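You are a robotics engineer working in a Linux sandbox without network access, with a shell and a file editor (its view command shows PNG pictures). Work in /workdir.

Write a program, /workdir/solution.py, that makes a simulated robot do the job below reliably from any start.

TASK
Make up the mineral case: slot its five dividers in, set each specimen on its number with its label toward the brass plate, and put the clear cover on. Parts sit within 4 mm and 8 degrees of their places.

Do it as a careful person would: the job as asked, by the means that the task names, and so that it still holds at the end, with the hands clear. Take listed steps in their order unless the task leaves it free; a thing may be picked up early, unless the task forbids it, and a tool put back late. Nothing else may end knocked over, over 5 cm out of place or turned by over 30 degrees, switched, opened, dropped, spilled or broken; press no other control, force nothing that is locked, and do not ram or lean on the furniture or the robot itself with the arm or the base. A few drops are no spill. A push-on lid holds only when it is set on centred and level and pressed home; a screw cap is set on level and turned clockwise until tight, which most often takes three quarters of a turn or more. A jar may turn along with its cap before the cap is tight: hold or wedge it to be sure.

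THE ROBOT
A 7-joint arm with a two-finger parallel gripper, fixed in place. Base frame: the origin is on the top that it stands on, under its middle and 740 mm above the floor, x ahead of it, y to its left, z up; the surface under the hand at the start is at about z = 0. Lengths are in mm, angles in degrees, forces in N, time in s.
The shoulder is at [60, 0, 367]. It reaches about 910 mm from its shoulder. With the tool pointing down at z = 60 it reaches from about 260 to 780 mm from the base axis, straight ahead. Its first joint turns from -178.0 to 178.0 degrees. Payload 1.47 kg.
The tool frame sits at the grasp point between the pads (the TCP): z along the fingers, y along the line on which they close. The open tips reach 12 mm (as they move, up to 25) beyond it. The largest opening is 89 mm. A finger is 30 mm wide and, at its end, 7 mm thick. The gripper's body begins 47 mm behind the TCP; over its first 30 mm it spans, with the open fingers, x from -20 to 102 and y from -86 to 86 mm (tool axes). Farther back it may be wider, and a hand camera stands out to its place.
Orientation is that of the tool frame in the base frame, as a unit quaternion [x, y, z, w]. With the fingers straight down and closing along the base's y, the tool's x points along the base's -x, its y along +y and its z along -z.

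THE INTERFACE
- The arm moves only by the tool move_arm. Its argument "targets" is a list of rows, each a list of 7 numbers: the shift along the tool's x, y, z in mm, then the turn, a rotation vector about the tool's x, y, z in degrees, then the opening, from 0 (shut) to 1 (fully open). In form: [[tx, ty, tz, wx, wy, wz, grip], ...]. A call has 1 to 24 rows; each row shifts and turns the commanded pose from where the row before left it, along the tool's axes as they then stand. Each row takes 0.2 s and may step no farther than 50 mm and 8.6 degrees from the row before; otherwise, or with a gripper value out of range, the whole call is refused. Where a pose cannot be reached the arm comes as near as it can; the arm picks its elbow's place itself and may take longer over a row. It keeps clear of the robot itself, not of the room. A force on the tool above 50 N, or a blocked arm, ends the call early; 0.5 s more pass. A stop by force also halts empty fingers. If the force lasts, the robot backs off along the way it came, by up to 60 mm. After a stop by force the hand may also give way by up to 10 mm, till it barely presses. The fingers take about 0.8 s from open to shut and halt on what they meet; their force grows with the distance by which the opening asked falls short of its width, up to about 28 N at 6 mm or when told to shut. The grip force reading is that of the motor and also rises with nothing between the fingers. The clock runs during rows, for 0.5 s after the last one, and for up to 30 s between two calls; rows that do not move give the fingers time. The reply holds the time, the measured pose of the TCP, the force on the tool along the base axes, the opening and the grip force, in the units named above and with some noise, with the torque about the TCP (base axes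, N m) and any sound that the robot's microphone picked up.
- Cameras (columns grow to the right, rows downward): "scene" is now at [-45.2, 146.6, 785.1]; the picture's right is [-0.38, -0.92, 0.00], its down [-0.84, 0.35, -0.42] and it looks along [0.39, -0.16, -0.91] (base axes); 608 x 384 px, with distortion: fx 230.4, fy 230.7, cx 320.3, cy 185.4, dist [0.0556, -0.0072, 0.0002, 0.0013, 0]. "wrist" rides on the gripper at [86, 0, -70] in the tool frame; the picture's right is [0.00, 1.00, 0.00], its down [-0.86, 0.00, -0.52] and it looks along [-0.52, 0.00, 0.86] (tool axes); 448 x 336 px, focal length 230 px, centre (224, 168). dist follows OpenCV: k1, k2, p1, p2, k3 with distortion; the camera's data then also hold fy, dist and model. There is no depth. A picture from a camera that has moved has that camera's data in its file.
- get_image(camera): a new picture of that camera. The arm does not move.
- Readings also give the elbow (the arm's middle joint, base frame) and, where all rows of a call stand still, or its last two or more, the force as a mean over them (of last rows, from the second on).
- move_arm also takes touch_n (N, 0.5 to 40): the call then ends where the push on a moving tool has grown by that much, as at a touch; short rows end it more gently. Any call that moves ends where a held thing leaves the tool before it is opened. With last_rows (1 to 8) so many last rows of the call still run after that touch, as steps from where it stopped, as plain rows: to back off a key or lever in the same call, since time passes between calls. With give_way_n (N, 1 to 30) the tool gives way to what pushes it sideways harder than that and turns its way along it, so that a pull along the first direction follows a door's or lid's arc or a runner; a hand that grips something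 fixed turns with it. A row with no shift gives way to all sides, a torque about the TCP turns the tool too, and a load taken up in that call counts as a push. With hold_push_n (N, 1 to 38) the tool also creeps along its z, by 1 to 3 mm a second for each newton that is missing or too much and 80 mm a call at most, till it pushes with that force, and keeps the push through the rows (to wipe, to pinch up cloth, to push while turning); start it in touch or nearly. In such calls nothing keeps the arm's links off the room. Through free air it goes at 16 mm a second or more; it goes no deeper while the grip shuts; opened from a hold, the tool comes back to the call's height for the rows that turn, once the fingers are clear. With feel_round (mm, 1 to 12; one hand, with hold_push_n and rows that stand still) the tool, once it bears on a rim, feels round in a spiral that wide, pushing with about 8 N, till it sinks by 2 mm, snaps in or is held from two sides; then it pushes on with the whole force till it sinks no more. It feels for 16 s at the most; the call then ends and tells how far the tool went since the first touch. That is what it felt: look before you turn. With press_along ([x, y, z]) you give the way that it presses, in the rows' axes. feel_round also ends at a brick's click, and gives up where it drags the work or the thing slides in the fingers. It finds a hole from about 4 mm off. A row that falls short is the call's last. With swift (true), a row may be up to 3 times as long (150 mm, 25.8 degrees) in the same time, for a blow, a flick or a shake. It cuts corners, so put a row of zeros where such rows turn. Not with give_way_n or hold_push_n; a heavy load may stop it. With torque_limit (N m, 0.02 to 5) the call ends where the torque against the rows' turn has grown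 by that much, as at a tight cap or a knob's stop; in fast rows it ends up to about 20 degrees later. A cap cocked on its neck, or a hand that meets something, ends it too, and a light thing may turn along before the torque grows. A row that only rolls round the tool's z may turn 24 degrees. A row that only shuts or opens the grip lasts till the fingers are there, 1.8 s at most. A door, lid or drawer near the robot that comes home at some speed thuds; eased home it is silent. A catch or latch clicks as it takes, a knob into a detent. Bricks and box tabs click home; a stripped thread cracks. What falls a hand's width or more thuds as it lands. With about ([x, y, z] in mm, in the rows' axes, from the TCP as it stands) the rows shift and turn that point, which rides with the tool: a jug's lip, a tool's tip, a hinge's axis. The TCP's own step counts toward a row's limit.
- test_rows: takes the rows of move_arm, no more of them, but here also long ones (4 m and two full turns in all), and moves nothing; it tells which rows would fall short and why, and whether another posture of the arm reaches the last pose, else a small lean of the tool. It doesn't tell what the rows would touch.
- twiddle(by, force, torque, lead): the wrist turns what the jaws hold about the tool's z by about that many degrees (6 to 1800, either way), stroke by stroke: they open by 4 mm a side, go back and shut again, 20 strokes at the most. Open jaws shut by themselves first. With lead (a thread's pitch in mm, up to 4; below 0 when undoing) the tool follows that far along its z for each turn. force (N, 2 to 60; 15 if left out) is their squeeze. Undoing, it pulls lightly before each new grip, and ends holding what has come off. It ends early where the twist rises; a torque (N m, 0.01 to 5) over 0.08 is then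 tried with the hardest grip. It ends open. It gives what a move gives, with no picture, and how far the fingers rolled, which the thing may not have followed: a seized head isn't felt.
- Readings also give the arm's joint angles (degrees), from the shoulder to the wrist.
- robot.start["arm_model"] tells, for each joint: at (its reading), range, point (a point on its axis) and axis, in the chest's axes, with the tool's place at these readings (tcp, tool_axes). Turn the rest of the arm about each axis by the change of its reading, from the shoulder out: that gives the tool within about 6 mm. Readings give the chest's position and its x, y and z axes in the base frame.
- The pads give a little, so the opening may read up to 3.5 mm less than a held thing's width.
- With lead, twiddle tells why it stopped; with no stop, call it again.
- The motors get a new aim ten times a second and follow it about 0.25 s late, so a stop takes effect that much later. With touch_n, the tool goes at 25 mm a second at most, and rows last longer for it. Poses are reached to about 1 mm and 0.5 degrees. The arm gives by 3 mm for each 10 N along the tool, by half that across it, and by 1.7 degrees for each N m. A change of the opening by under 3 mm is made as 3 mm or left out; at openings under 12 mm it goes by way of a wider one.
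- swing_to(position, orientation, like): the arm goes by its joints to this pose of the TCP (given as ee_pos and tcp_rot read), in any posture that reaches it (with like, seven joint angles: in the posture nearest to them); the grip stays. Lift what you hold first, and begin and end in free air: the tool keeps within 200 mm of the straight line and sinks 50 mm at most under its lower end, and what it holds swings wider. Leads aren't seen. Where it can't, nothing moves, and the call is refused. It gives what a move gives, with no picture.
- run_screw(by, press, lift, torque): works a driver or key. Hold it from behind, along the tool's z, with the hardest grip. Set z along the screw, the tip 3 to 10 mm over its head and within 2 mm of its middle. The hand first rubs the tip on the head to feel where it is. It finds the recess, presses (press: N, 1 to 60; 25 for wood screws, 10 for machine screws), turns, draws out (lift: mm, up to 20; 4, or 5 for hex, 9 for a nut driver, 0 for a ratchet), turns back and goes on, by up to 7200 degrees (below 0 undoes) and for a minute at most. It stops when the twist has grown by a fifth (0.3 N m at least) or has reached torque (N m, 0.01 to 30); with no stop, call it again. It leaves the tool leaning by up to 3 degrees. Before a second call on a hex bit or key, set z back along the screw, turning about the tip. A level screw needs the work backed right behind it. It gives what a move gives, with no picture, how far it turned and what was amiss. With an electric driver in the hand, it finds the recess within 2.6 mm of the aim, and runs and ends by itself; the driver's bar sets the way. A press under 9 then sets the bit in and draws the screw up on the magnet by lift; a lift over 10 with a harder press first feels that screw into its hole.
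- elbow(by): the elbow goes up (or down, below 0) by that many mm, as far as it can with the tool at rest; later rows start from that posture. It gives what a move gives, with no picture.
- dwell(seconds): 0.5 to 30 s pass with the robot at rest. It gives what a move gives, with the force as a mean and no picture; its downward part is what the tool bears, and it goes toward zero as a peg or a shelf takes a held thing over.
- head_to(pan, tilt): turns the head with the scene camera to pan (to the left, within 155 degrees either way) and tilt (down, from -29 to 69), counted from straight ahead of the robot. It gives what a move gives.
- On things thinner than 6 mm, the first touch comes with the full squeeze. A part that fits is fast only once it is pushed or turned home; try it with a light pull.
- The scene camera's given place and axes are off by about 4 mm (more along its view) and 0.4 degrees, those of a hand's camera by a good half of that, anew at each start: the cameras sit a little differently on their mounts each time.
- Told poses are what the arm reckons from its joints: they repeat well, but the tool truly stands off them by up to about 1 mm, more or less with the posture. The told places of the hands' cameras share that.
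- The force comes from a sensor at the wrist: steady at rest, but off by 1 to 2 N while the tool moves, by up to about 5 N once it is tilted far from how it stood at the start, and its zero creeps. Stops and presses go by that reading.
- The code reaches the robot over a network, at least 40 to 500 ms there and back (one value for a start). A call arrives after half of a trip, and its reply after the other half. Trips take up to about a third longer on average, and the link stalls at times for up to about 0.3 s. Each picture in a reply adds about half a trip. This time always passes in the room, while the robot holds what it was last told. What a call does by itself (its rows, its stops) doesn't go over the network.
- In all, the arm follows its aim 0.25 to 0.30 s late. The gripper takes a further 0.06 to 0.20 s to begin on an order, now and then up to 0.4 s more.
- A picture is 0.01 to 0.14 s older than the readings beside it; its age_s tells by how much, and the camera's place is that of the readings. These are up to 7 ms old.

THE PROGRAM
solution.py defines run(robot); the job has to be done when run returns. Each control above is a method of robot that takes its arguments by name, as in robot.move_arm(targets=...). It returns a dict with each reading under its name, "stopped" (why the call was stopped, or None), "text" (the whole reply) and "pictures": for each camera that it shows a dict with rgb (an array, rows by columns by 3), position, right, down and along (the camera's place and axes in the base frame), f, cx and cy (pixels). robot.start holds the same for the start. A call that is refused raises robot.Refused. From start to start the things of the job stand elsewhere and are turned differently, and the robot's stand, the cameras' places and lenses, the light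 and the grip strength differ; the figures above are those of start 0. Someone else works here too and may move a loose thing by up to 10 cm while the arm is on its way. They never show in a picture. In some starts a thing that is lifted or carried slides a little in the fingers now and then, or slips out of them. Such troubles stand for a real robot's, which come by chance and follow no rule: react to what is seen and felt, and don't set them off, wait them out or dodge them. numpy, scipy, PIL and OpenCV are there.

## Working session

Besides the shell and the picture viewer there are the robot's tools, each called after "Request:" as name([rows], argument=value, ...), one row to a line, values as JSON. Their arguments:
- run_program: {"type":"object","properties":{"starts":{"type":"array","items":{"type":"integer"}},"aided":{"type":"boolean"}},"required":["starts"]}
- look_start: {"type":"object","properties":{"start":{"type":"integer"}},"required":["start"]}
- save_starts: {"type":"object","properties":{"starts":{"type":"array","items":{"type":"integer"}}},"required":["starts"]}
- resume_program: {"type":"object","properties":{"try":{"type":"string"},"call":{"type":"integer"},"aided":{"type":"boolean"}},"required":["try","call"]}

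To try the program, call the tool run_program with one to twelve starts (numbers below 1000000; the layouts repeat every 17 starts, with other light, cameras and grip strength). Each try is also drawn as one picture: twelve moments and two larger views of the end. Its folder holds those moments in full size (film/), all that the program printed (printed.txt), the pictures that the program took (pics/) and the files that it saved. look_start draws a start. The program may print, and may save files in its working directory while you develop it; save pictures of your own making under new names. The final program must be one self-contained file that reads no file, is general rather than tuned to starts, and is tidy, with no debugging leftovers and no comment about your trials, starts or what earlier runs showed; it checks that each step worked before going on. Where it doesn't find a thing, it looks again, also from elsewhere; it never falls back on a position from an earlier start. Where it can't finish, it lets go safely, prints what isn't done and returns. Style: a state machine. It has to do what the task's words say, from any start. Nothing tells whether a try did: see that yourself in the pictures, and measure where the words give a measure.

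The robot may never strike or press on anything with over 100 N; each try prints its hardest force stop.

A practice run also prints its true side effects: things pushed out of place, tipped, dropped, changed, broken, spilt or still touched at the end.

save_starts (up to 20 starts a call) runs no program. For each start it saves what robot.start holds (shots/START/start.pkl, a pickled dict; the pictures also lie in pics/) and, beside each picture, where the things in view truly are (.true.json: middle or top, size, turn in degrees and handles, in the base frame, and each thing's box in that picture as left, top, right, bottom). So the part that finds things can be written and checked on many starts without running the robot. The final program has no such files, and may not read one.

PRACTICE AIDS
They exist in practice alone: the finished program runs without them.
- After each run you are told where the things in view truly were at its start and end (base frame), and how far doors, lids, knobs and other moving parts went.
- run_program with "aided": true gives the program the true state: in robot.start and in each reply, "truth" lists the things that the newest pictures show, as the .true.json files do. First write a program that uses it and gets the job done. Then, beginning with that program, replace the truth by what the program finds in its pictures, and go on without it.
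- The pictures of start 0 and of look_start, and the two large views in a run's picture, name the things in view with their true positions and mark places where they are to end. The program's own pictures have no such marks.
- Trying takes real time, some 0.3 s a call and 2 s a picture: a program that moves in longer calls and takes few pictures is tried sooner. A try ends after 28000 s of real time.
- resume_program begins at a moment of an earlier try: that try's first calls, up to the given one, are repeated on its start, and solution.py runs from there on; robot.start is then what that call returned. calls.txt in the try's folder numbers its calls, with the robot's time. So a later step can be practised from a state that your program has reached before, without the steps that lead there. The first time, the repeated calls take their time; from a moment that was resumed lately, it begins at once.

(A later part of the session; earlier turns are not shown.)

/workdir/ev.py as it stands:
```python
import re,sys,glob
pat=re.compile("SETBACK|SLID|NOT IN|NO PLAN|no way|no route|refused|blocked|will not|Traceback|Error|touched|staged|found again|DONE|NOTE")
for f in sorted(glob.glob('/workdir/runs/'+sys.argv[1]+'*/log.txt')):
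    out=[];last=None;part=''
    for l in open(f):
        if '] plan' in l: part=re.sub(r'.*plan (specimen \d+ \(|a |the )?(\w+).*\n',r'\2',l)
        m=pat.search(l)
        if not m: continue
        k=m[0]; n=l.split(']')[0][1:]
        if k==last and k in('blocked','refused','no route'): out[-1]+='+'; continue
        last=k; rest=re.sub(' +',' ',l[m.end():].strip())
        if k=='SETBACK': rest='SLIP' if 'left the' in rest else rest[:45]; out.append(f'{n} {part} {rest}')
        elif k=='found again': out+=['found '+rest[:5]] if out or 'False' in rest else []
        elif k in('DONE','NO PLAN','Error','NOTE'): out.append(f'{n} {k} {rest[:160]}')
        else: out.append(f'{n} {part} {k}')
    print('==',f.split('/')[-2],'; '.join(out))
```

```bash
cd /workdir && ls && wc -l src/*.py && python3 ev.py 028 | cut -c1-220 | head -150
```

```text
L.py
Q.pkl
build.py
cal.pkl
collect.py
devwrap.py
ed.py
ev.py
ev.sh
holds.py
kin_check.py
labels.pkl
mont.py
montage.py
off.py
pics
probe.py
probe2.py
probe3.py
runs
shots
show.sh
solution.py
src
src_ctx3
start0
survey_test.py
t1.py
t10.py
t11.py
t12.py
t13.py
t14.py
t15.py
t16.py
t17.py
t18.py
t19.py
t2.py
t20.py
t21.py
t22.py
t23.py
t24.py
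t25.py
t26.py
t27.py
t28.py
t3.py
t4.py
t5.py
t6.py
t7.py
t8.py
t9.py
tab.py
v1.py
v2.py
v3.py
v4.py
view
x.py
   215 src/a_geometry.py
   218 src/b_room.py
   132 src/c_see.py
   138 src/d_fit.py
    32 src/dev.py
   147 src/e_parts.py
   220 src/f_find.py
   245 src/g_plan.py
    63 src/kin.py
    90 src/m_arm.py
   336 src/n_scene.py
   367 src/p_job.py
  2203 total
== 028_start119 176 diamond staged; 263 feldspar refused++; 331 calcite blocked; 333 calcite SLID; 338 calcite blocked+; 347 calcite SLID; 364 gypsum refused; 419 DONE ['the cover unseen']
== 028_start120 366 cover blocked+; 386 DONE ['the cover unseen']
== 028_start121 68  no route++++++; found True ; 178 long blocked+++++; 434 DONE ['the cover unseen']
== 028_start122 149 long blocked+; 388 DONE ['the cover unseen']
== 028_start123 194 apatite SLID; 253 topaz SLID; 395 DONE [('specimen 5 (apatite)', [1.4, 4.5, -6.5, -179.6, 0.0, 24.0]), 'the cover unseen']
== 028_start124 68 short SLID; 122 short SLIP; found True ; 129 NO PLAN [('a short divider', array([ 426.1, -177. ]))]; 135 NOTE shifted ((0, 51.099999999999994), 180, 0, 9.0) [ 5.6 -31.9 -0.1] 8.80 [-0.6 0.6 -1.1] None;
== 028_start125 175 feldspar staged; 397 DONE ['the cover unseen']
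== 028_start126 202 apatite SLID; 282 calcite SLIP; found True ; 323 quartz SLID; 327 quartz blocked; 364 feldspar SLIP; found True ; 384 feldspar refused; 438 DONE [('specimen 4 (fluorite)', [0.8, 1.5, 0.3, 89.3, 0.0, 0
== 028_start131 70 short SLIP; found False; 249 short blocked; 251 short SLID; 255 short blocked++++++++++++++; 341 short will not; 350 short staged; 366 short blocked+++++++++++++++; 459 short will not; 468 short staged
== 028_start132 106 short SLID; 111 short blocked; 191 quartz SLID; 195 quartz blocked; 385 DONE ['the cover unseen']
== 028_start133 390 DONE ['the cover unseen']
== 028_start135 149 long blocked+; 293 calcite SLIP; found True ; 320 calcite staged; 424 DONE ['the cover unseen']
```

```bash
cd /workdir && cat src/a_geometry.py src/b_room.py
```

```text
from functools import lru_cache

import cv2
import numpy as np
from scipy import ndimage
from scipy.optimize import least_squares, linear_sum_assignment
from scipy.sparse.csgraph import dijkstra
from scipy.spatial.distance import cdist
from scipy.spatial.transform import Rotation

# ---------------------------------------------------------------- geometry

UP = np.array([0.0, 0, 1])


def rot(axis, angle):
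    """Rotation matrices about a coordinate axis (0, 1, 2) for angles of any shape."""
    a = np.radians(np.asarray(angle, float))
    i, j = (axis + 1) % 3, (axis + 2) % 3
    m = np.zeros(a.shape + (3, 3))
    m[..., axis, axis] = 1
    m[..., i, i] = m[..., j, j] = np.cos(a)
    m[..., j, i] = np.sin(a)
    m[..., i, j] = -np.sin(a)
    return m


def pose(R=np.eye(3), p=(0, 0, 0)):
    T = np.eye(4)
    T[:3, :3], T[:3, 3] = R, p
    return T


def upright(x, y, z, yaw=0.0):
    return pose(rot(2, yaw), (x, y, z))


def inv(T):
    return np.linalg.inv(T)


def apply(T, points):
    return np.asarray(points, float) @ T[:3, :3].T + T[:3, 3]


def shifted(T, offset):
    """The pose moved along the base axes."""
    return pose(T[:3, :3], T[:3, 3] + offset)


def raised(T, height):
    return shifted(T, (0, 0, height))


def from_vector(v):
    """The pose for a shift and a rotation vector."""
    return pose(cv2.Rodrigues(np.radians(np.asarray(v[3:6], float)))[0], v[:3])


def turn_of(T):
    return Rotation.from_matrix(T[:3, :3]).as_rotvec(degrees=True)


def between(A, B, share):
    """The pose at this share of the straight way from A to B."""
    step = inv(A) @ B
    return A @ from_vector(share * np.r_[step[:3, 3], turn_of(step)])


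def yaw_of(T):
    return np.degrees(np.arctan2(T[1, 0] - T[0, 1], T[0, 0] + T[1, 1]))


def closing_yaw(tool):
    """The turn of a tool's closing line from the base's y."""
    return np.degrees(np.arctan2(-tool[0, 1], tool[1, 1]))


def tilt_of(T):
    return np.degrees(np.arccos(np.clip(T[2, 2], -1, 1)))


def apart(A, B):
    """Level distance between two poses."""
    return np.linalg.norm(A[:2, 3] - B[:2, 3])


def wrap(angle, period=360):
    return (np.asarray(angle) + period / 2) % period - period / 2


def unit(v):
    return v / np.linalg.norm(v, axis=-1, keepdims=True)


def tool_down(yaw, lean=0.0):
    """Fingers down, closing along the turned y; a lean tips them towards the camera's side."""
    return rot(2, yaw) @ np.diag([-1.0, 1, -1]) @ rot(1, lean)


# ---------------------------------------------------------------- the arm

SHOULDER = np.array([60.0, 0, 367])
JOINT_AXES = (2, 1, 2, 1, 2, 1, 2)
LINKS = np.array([[0, 0, 0], [0, 0, 293], [52.5, 0, 0], [-77.5, 0, 342.5], [0, 0, 0], [-76, 0, 97], [0, 0, 149.8]])
LIMITS = np.array([[-175, 175], [-116, 118], [-175, 175], [-3, 181], [-175, 175], [-95, 178], [-175, 175]], float)
EASY_POSTURE = np.array([10, 0, 125, 0, 45])      # of the second to the sixth joint
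FLANGE_TO_TOOL = np.diag([-1.0, -1, 1])
FULL_OPENING = 89.0
CAMERA_IN_TOOL = pose(np.array([[0, -0.8565, -0.5162], [1, 0, 0], [0, -0.5162, 0.8565]]), (86, 0, -70))


def link_frames(q):
    """Axes and origins of the seven joints and of the tool, for rows of joint angles."""
    q = np.atleast_2d(q)
    R, p = np.tile(np.eye(3), (len(q), 1, 1)), np.tile(SHOULDER, (len(q), 1))
    axes, origins = [], []
    for k in range(7):
        R = R @ rot(JOINT_AXES[k], q[:, k])
        axes.append(R)
        origins.append(p)
        p = p + R @ LINKS[k]
    return np.stack(axes + [R @ FLANGE_TO_TOOL], 1), np.stack(origins + [p], 1)


def tool_pose(q):
    R, p = link_frames(q)
    return pose(R[0, 7], p[0, 7])


def bulges(a, b):
    """Whether the tool strays far from the straight line while the joints go straight between two postures."""
    p = link_frames(np.linspace(a, b, 25))[1][:, 7]
    astray = np.linalg.norm(p - np.linspace(p[0], p[-1], len(p)), axis=1).max()
    return astray > 150 or p[:, 2].min() < min(p[0, 2], p[-1, 2]) - 35


def postures(T, step=3.0):
    """All postures that reach a tool pose, sampled over the last joint's angle."""
    q7 = np.arange(-171, 171.1, step)
    R6 = T[:3, :3] @ FLANGE_TO_TOOL @ rot(2, -q7)
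    reach = T[:3, 3] - R6 @ (LINKS[5] + LINKS[6]) - SHOULDER
    upper, fore = LINKS[1] + LINKS[2], LINKS[3]
    bend = ((reach ** 2).sum(1) - upper @ upper - fore @ fore) / (2 * np.linalg.norm(upper) * np.linalg.norm(fore))
    q4 = np.degrees(np.arccos(np.clip(bend, -1, 1)) + np.arctan2(upper[0], upper[2]) - np.arctan2(fore[0], fore[2]))
    reach4 = rot(1, -q4) @ upper + fore
    reach6 = np.einsum('nji,nj->ni', R6, reach)
    sin5 = -reach6[:, 1] / reach4[:, 0]
    ok = (np.abs(bend) < 1) & (np.abs(sin5) < 1)
    q7, R6, q4, reach4, reach6, sin5 = (v[ok] for v in (q7, R6, q4, reach4, reach6, sin5))
    found = []
    for q5 in (np.degrees(np.arcsin(sin5)), wrap(180 - np.degrees(np.arcsin(sin5)))):
        q6 = wrap(np.degrees(np.arctan2(reach4[:, 0] * np.cos(np.radians(q5)), reach4[:, 2])
                             - np.arctan2(reach6[:, 0], reach6[:, 2])))
        R3 = R6 @ rot(1, -q6) @ rot(2, -q5) @ rot(1, -q4)
        q1 = np.degrees(np.arctan2(R3[:, 1, 2], R3[:, 0, 2]))
        q2 = np.degrees(np.arccos(np.clip(R3[:, 2, 2], -1, 1)))
        q3 = np.degrees(np.arctan2(R3[:, 2, 1], -R3[:, 2, 0]))
        found.append(np.stack([q1, q2, q3, q4, q5, q6, q7], 1))
        found.append(np.stack([wrap(q1 + 180), -q2, wrap(q3 + 180), q4, q5, q6, q7], 1))
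    q = np.concatenate(found)
    return q[((q > LIMITS[:, 0] + 3) & (q < LIMITS[:, 1] - 3)).all(1)]


def follow(q, T):
    """The postures nearest to the rows of q that reach T, and which of them do."""
    q = np.array(np.atleast_2d(q), float)
    for _ in range(12):
        R, p = link_frames(q)
        turn = Rotation.from_matrix(T[:3, :3] @ R[:, 7].transpose(0, 2, 1)).as_rotvec()
        error = np.hstack([(T[:3, 3] - p[:, 7]) / 300, turn])
        size = np.linalg.norm(error, axis=1, keepdims=True)
        if size.max() < 2e-4:
            break
        axes = np.stack([R[:, k, :, JOINT_AXES[k]] for k in range(7)], 1)
        J = np.concatenate([np.cross(axes, p[:, 7:] - p[:, :7]) / 300, axes], 2)
        error *= np.minimum(1, 0.25 / (size + 1e-9))
        q += np.degrees(J @ np.linalg.solve(J.transpose(0, 2, 1) @ J + 1e-3 * np.eye(6), error[..., None]))[..., 0]
    return q, size[:, 0] < 2e-3


def strain(q):
    """How awkward postures are: near a joint's end, stretched out, or with the elbow off to a side."""
    room = np.minimum(q - LIMITS[:, 0], LIMITS[:, 1] - q)
    cost = (np.maximum(0, 14 - room) ** 2).sum(1) / 40 + np.maximum(0, 55 - q[:, 3]) ** 2 / 150
    cost += np.maximum(0, q[:, 3] - 162) / 8 + np.maximum(0, -q[:, 5] - 10) / 10
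    return cost + (q[:, 2] / 60) ** 2 + (q[:, 4] / 70) ** 2 + np.maximum(0, -q[:, 1] - 25) / 10


def tip_reach(gap):
    """How far the fingertips stand beyond the TCP at an opening."""
    return float(np.interp(gap, (0, 18, 30, 45, 67, 89), (24.2, 25, 24.8, 23.4, 19.2, 12)))


@lru_cache(None)
def hand_spheres(gap):
    """The hand as rows of x, y, z, radius in the tool frame."""
    half, tip = gap / 2, tip_reach(gap)
    finger = [(x, half + y, tip - 2, 2) for x in np.linspace(-13, 13, 7) for y in (2, 5)]
    finger += [(x, half + 3.5, tip - 8.5, 3.5) for x in (-11.5, -4, 4, 11.5)]
    finger += [(x, half + 7, tip - back, 7) for x in (-8, 8) for back in (19, 31, 43)]
    finger += [(0, half + 9, tip - 54, 14), (0, min(half + 40, 72), tip - 68, 12), (0, 26, -74, 30), (0, 20, -110, 36)]
    finger = np.array(finger, float)
    rest = [(0, 0, -155, 40), (-38, 0, -106, 24), (97, 0, -84, 24), (60, 0, -110, 14)]
    return np.vstack([finger, finger * (1, -1, 1, 1), rest])


# Rows of link, x, y, z, radius; those from ARM_NEAR_HAND on can meet the robot's own column.
ARM_SPHERES = np.array([
    (1, 0, 0, 130, 58), (1, 0, 0, 220, 58), (3, 0, 35, 0, 60), (3, 0, -35, 0, 60), (3, -65, 0, 80, 58),
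    (3, -77, 0, 165, 52), (4, 0, 35, -90, 46), (4, 0, -35, -90, 46), (5, 0, 40, 0, 45), (5, 0, -40, 0, 45),
    (5, 0, 0, 0, 45), (5, -76, 0, 0, 46), (5, -76, 0, 50, 44)], float)
ARM_NEAR_HAND = 5
# A point of the wrist (link 4), a point of the shoulder's housing (link 1) and how far apart they must stay.
WRIST_TO_SHOULDER = (((-16, -4, -22), (14, 90, -21), 126), ((-9, -26, 16), (31, -20, -61), 117))


# ---------------------------------------------------------------- keeping clear of things

OWN_MARGIN = 17.0       # what the arm keeps from the robot's own stand
ROOM_MARGIN = 12.0      # ... and from the walls and the leaflet
WALL_SIDE, WALL_BACK, BENCH_FRONT = 600.0, 378.0, -420.0    # from the middle of the mat
LEAFLET_FOOT, LEAFLET_SLOPE, LEAFLET_RATIO = 178.0, 54.5, 0.78
PEGS = [(x, y) for x in (-90, -30, 30, 90) for y in (65, 125)] + [(-100, 18), (100, 18)]    # the mat's divider stands


class Box:
    def __init__(self, T, low, high):
        low, high = np.asarray(low, float), np.asarray(high, float)
        self.T, self.half = T @ pose(p=(low + high) / 2), (high - low) / 2
        extent = np.abs(self.T[:3, :3]) @ self.half
        self.low, self.high = self.T[:3, 3] - extent, self.T[:3, 3] + extent

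    def distance(self, points):
        d = np.abs((points - self.T[:3, 3]) @ self.T[:3, :3]) - self.half
        return np.linalg.norm(np.maximum(d, 0), axis=-1) + np.minimum(d.max(-1), 0)

    def hides(self, eye, points):
        """Which points lie behind the box as seen from the eye."""
        back = inv(self.T)
        start = apply(back, eye)
        ray = apply(back, points) - start
        ray = np.where(np.abs(ray) < 1e-6, 1e-6, ray)
        a, b = (-self.half - start) / ray, (self.half - start) / ray
        enter, leave = np.minimum(a, b).max(-1), np.maximum(a, b).min(-1)
        return (enter < leave) & (enter < 1) & (leave > 0)


PLATE = Box(np.eye(4), (-135, -135, 70), (135, 195, 100))
COLUMN = Box(np.eye(4), (10, -55, 100), (110, 55, 420))


def post_distance(points, x, y, top, radius):
    above = np.maximum(points[..., 2] - top, 0)
    return np.sqrt((points[..., 0] - x) ** 2 + (points[..., 1] - y) ** 2 + above ** 2) - radius


def stand_distance(points):
    return np.minimum(PLATE.distance(points), post_distance(points, SHOULDER[0], 0, SHOULDER[2], 50))


def pole_distance(points):
    return post_distance(points, -100, 160, 850, 32)


class Room:
    """The bench with its walls and leaflet, and the loose things on it as lists of boxes by name.

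    slack is extra room left to the walls and the leaflet while their places are known only roughly.
    """

    def __init__(self, bench):
        self.bench, self.slack, self.things = bench, 60.0, {}
        self.pegs = []
        self.set_leaflet(bench @ upright(0, LEAFLET_FOOT, 0), 420)

    @property
    def table(self):
        return self.bench[2, 3]

    def set_pegs(self):
        self.pegs = [Box(self.bench @ upright(x, y, 0), (-9, -9, 0), (9, 9, 6)) for x, y in PEGS]

    def set_leaflet(self, foot, width):
        board = foot @ pose(rot(0, LEAFLET_SLOPE))
        self.leaflet = Box(board, (-width / 2, 0, -200), (width / 2, LEAFLET_RATIO * width, 0))

    def fixed_distance(self, points):
        local = apply(inv(self.bench), points)
        walls = np.minimum(WALL_SIDE - np.abs(local[..., 0]), WALL_BACK - local[..., 1])
        return np.minimum(walls, self.leaflet.distance(points)) - self.slack

    def on_bench(self, points, inset=0.0):
        """Which points lie over the open top of the bench."""
        level = np.concatenate([points[..., :2], np.full(points.shape[:-1] + (1,), self.table + 5)], -1)
        return ((self.fixed_distance(level) + self.slack > inset) & (np.hypot(points[..., 0], points[..., 1]) > 115)
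                & (apply(inv(self.bench), points)[..., 1] > BENCH_FRONT + inset))

    def things_distance(self, points, ignore=()):
        """Distance to the nearest loose thing or the table, exact up to 40 mm."""
        nearest = points[..., 2] - self.table
        low = nearest < 125
        close = points[low]
        if len(close):
            best, first, last = nearest[low], close.min(0) - 40, close.max(0) + 40
            for name, boxes in [('pegs', self.pegs), *self.things.items()]:
                for box in () if name in ignore else boxes:
                    if (box.low < last).all() and (box.high > first).all():
                        best = np.minimum(best, box.distance(close))
            nearest[low] = best
        return nearest

    def hand_clearance(self, R, p, gap, margin, ignore=(), load=None):
        """Room to spare around the hand and its load at tool poses; margin is asked from loose things."""
        spheres = hand_spheres(round(gap * 2) / 2)
        points = np.einsum('nij,mj->nmi', R, spheres[:, :3]) + p[:, None]
        spare = np.minimum(np.minimum(stand_distance(points), pole_distance(points)) - OWN_MARGIN,
                           self.fixed_distance(points) - ROOM_MARGIN)
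        spare = (np.minimum(spare, self.things_distance(points, ignore) - margin) - spheres[:, 3]).min(1)
        if load is not None:
            points = np.einsum('nij,mj->nmi', R, load) + p[:, None]
            loose = self.things_distance(points, ignore)
            hard = np.minimum(stand_distance(points), self.fixed_distance(points))
            spare = np.minimum(spare, np.minimum(loose - margin, hard - min(margin, 3)).min(1))
        return spare

    def clearance_at(self, T, gap, margin, ignore=(), load=None):
        return self.hand_clearance(T[None, :3, :3], T[None, :3, 3], gap, margin, ignore, load)[0]

    def arm_clearance(self, q):
        R, p = link_frames(q)
        link = ARM_SPHERES[:, 0].astype(int)
        points = np.einsum('nmij,mj->nmi', R[:, link], ARM_SPHERES[:, 1:4]) + p[:, link]
        spare = np.minimum(self.fixed_distance(points) - ROOM_MARGIN, points[..., 2] - self.table - 72)
        spare = np.minimum(spare, pole_distance(points) - OWN_MARGIN)
        near = points[:, ARM_NEAR_HAND:]
        spare[:, ARM_NEAR_HAND:] = np.minimum(spare[:, ARM_NEAR_HAND:], stand_distance(near) - OWN_MARGIN)
        spare = (spare - ARM_SPHERES[:, 4]).min(1)
        for wrist, housing, least in WRIST_TO_SHOULDER:
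            spare = np.minimum(spare, np.linalg.norm(p[:, 4] + R[:, 4] @ wrist - p[:, 1] - R[:, 1] @ housing, axis=1) - least)
        return spare

    def hidden(self, eye, points):
        return PLATE.hides(eye, points) | COLUMN.hides(eye, points) | self.leaflet.hides(eye, points)

    def posture(self, poses, near=None):
        """The easiest posture for the first pose from which the others are reached too: (cost, angles) or None."""
        q = postures(poses[0])
        if not len(q):
            return None
        cost = strain(q) + (0 if near is None else np.abs(q - near).sum(1) / 250)
        best = np.argsort(cost)[:90]
        q, cost = q[best], cost[best]
        spare = self.arm_clearance(q)
        q, cost, spare = q[spare > 0], cost[spare > 0], spare[spare > 0]
        if not len(q):
            return None
        now = q
        for T in poses[1:]:
            now, reached = follow(now, T)
            reached &= ((now > LIMITS[:, 0] + 2) & (now < LIMITS[:, 1] - 2)).all(1)
            spare = np.minimum(spare, np.where(reached, self.arm_clearance(now), -1))
            cost = np.maximum(cost, strain(now))
        cost = np.where(spare > 0, cost + np.maximum(0, 20 - spare) / 8, np.inf)
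        best = np.argmin(cost)
        return (cost[best], q[best]) if np.isfinite(cost[best]) else None

    def leg_is_clear(self, a, b, gap, load, ups):
        """Whether the straight way in the joints between two postures is free and keeps a load upright.

        ups are the directions in the tool's axes that may point up. Only near the two ends may the arm be
        as close to things as it is there.
        """
        q = np.linspace(a, b, int(np.abs(b - a).max() / 2.0) + 3)
        R, p = (frames[:, 7] for frames in link_frames(q))
        if load is not None and (R[:, 2] @ ups.T).max(1).min() < np.cos(np.radians(12)):
            return False
        travel = np.r_[0, np.cumsum(np.linalg.norm(np.diff(p, axis=0), axis=1))]

        def enough(spare, wanted):
            leaving = min(spare[0], wanted) - 1.5 + travel / 8
            arriving = min(spare[-1], wanted) - 1.5 + (travel[-1] - travel) / 8
            return (spare >= np.minimum(np.minimum(leaving, arriving), wanted)).all()

        return enough(self.arm_clearance(q), 10) and enough(self.hand_clearance(R, p, gap, 8, load=load), 6)

    def waypoints(self, start, goal, gap, load, spread, rng):
        """Free postures scattered by about spread millimetres along the way from start to goal."""
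        A, B = tool_pose(start), tool_pose(goal)
        for share in np.clip(np.linspace(-0.3, 1.3, 28), 0, 1):
            q = start + share * (goal - start)
            q[1:6] += rng.random() * min(1, spread / 200) * (EASY_POSTURE - q[1:6])
            T = tool_pose(q)
            up = T[:3, :3] @ (A[2, :3] + share * (B[2, :3] - A[2, :3]))
            T[:3, :3] = Rotation.align_vectors([UP], [up])[0].as_matrix() @ T[:3, :3]
            place = T[:3, 3] + rng.random() * (A[:3, 3] + share * (B[:3, 3] - A[:3, 3]) - T[:3, 3])
            to_middle = apply(self.bench, (0, -40, 0))[:2] - place[:2]
            outward = unit(place[:2] - SHOULDER[:2]) * max(0, 340 - np.linalg.norm(place[:2] - SHOULDER[:2]))
            pull = rng.random() * np.clip(outward + 0.5 * rng.random() * to_middle, -2 * spread, 2 * spread)
            T[:3, 3] = place + np.r_[pull + rng.normal(0, spread / 4, 2), rng.random() * spread]
            q, reached = follow(q + rng.normal(0, spread / 12, 7), T)
            if (reached[0] and (q > LIMITS[:, 0] + 3).all() and (q < LIMITS[:, 1] - 3).all()
                    and self.arm_clearance(q)[0] > 0 and self.clearance_at(T, gap, 8, load=load) > 0):
                yield q[0]

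    def route(self, start, goal, gap, load=None, variant=0, spreads=(30, 60, 120, 200, 300, 300)):
        """Postures to pass on the way from start to goal, the goal included; None if no way is found."""
        A, B = tool_pose(start), tool_pose(goal)
        if self.clearance_at(B, gap, 0, load=load) < 0:
            return None
        rng, ups = np.random.default_rng(variant), np.array([A[2, :3], B[2, :3]])
        nodes, clear = [start, goal], {(0, 1): False} if variant else {}
        for spread in (0, *spreads):
            nodes += self.waypoints(start, goal, gap, load, spread, rng) if spread else []
            height = link_frames(nodes)[1][:, 7, 2] * (0.02 if load is None else 0.15)
            costs = 25 + cdist(nodes, nodes) + height + height[:, None]
            for (i, j), free in clear.items():
                costs[i, j] = costs[j, i] = costs[i, j] * free
            for _ in range(250):
                way, following = [0], dijkstra(costs, indices=1, return_predecessors=True)[1]
                if following[0] < 0:
                    break
                while way[-1] != 1:
                    i, j = sorted((way[-1], following[way[-1]]))
                    if (i, j) not in clear:
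                        clear[i, j] = self.leg_is_clear(nodes[i], nodes[j], gap, load, ups)
                    if not clear[i, j]:
                        costs[i, j] = costs[j, i] = 0
                        break
                    way.append(following[way[-1]])
                else:
                    return [nodes[k] for k in way[1:]]
        return None
```

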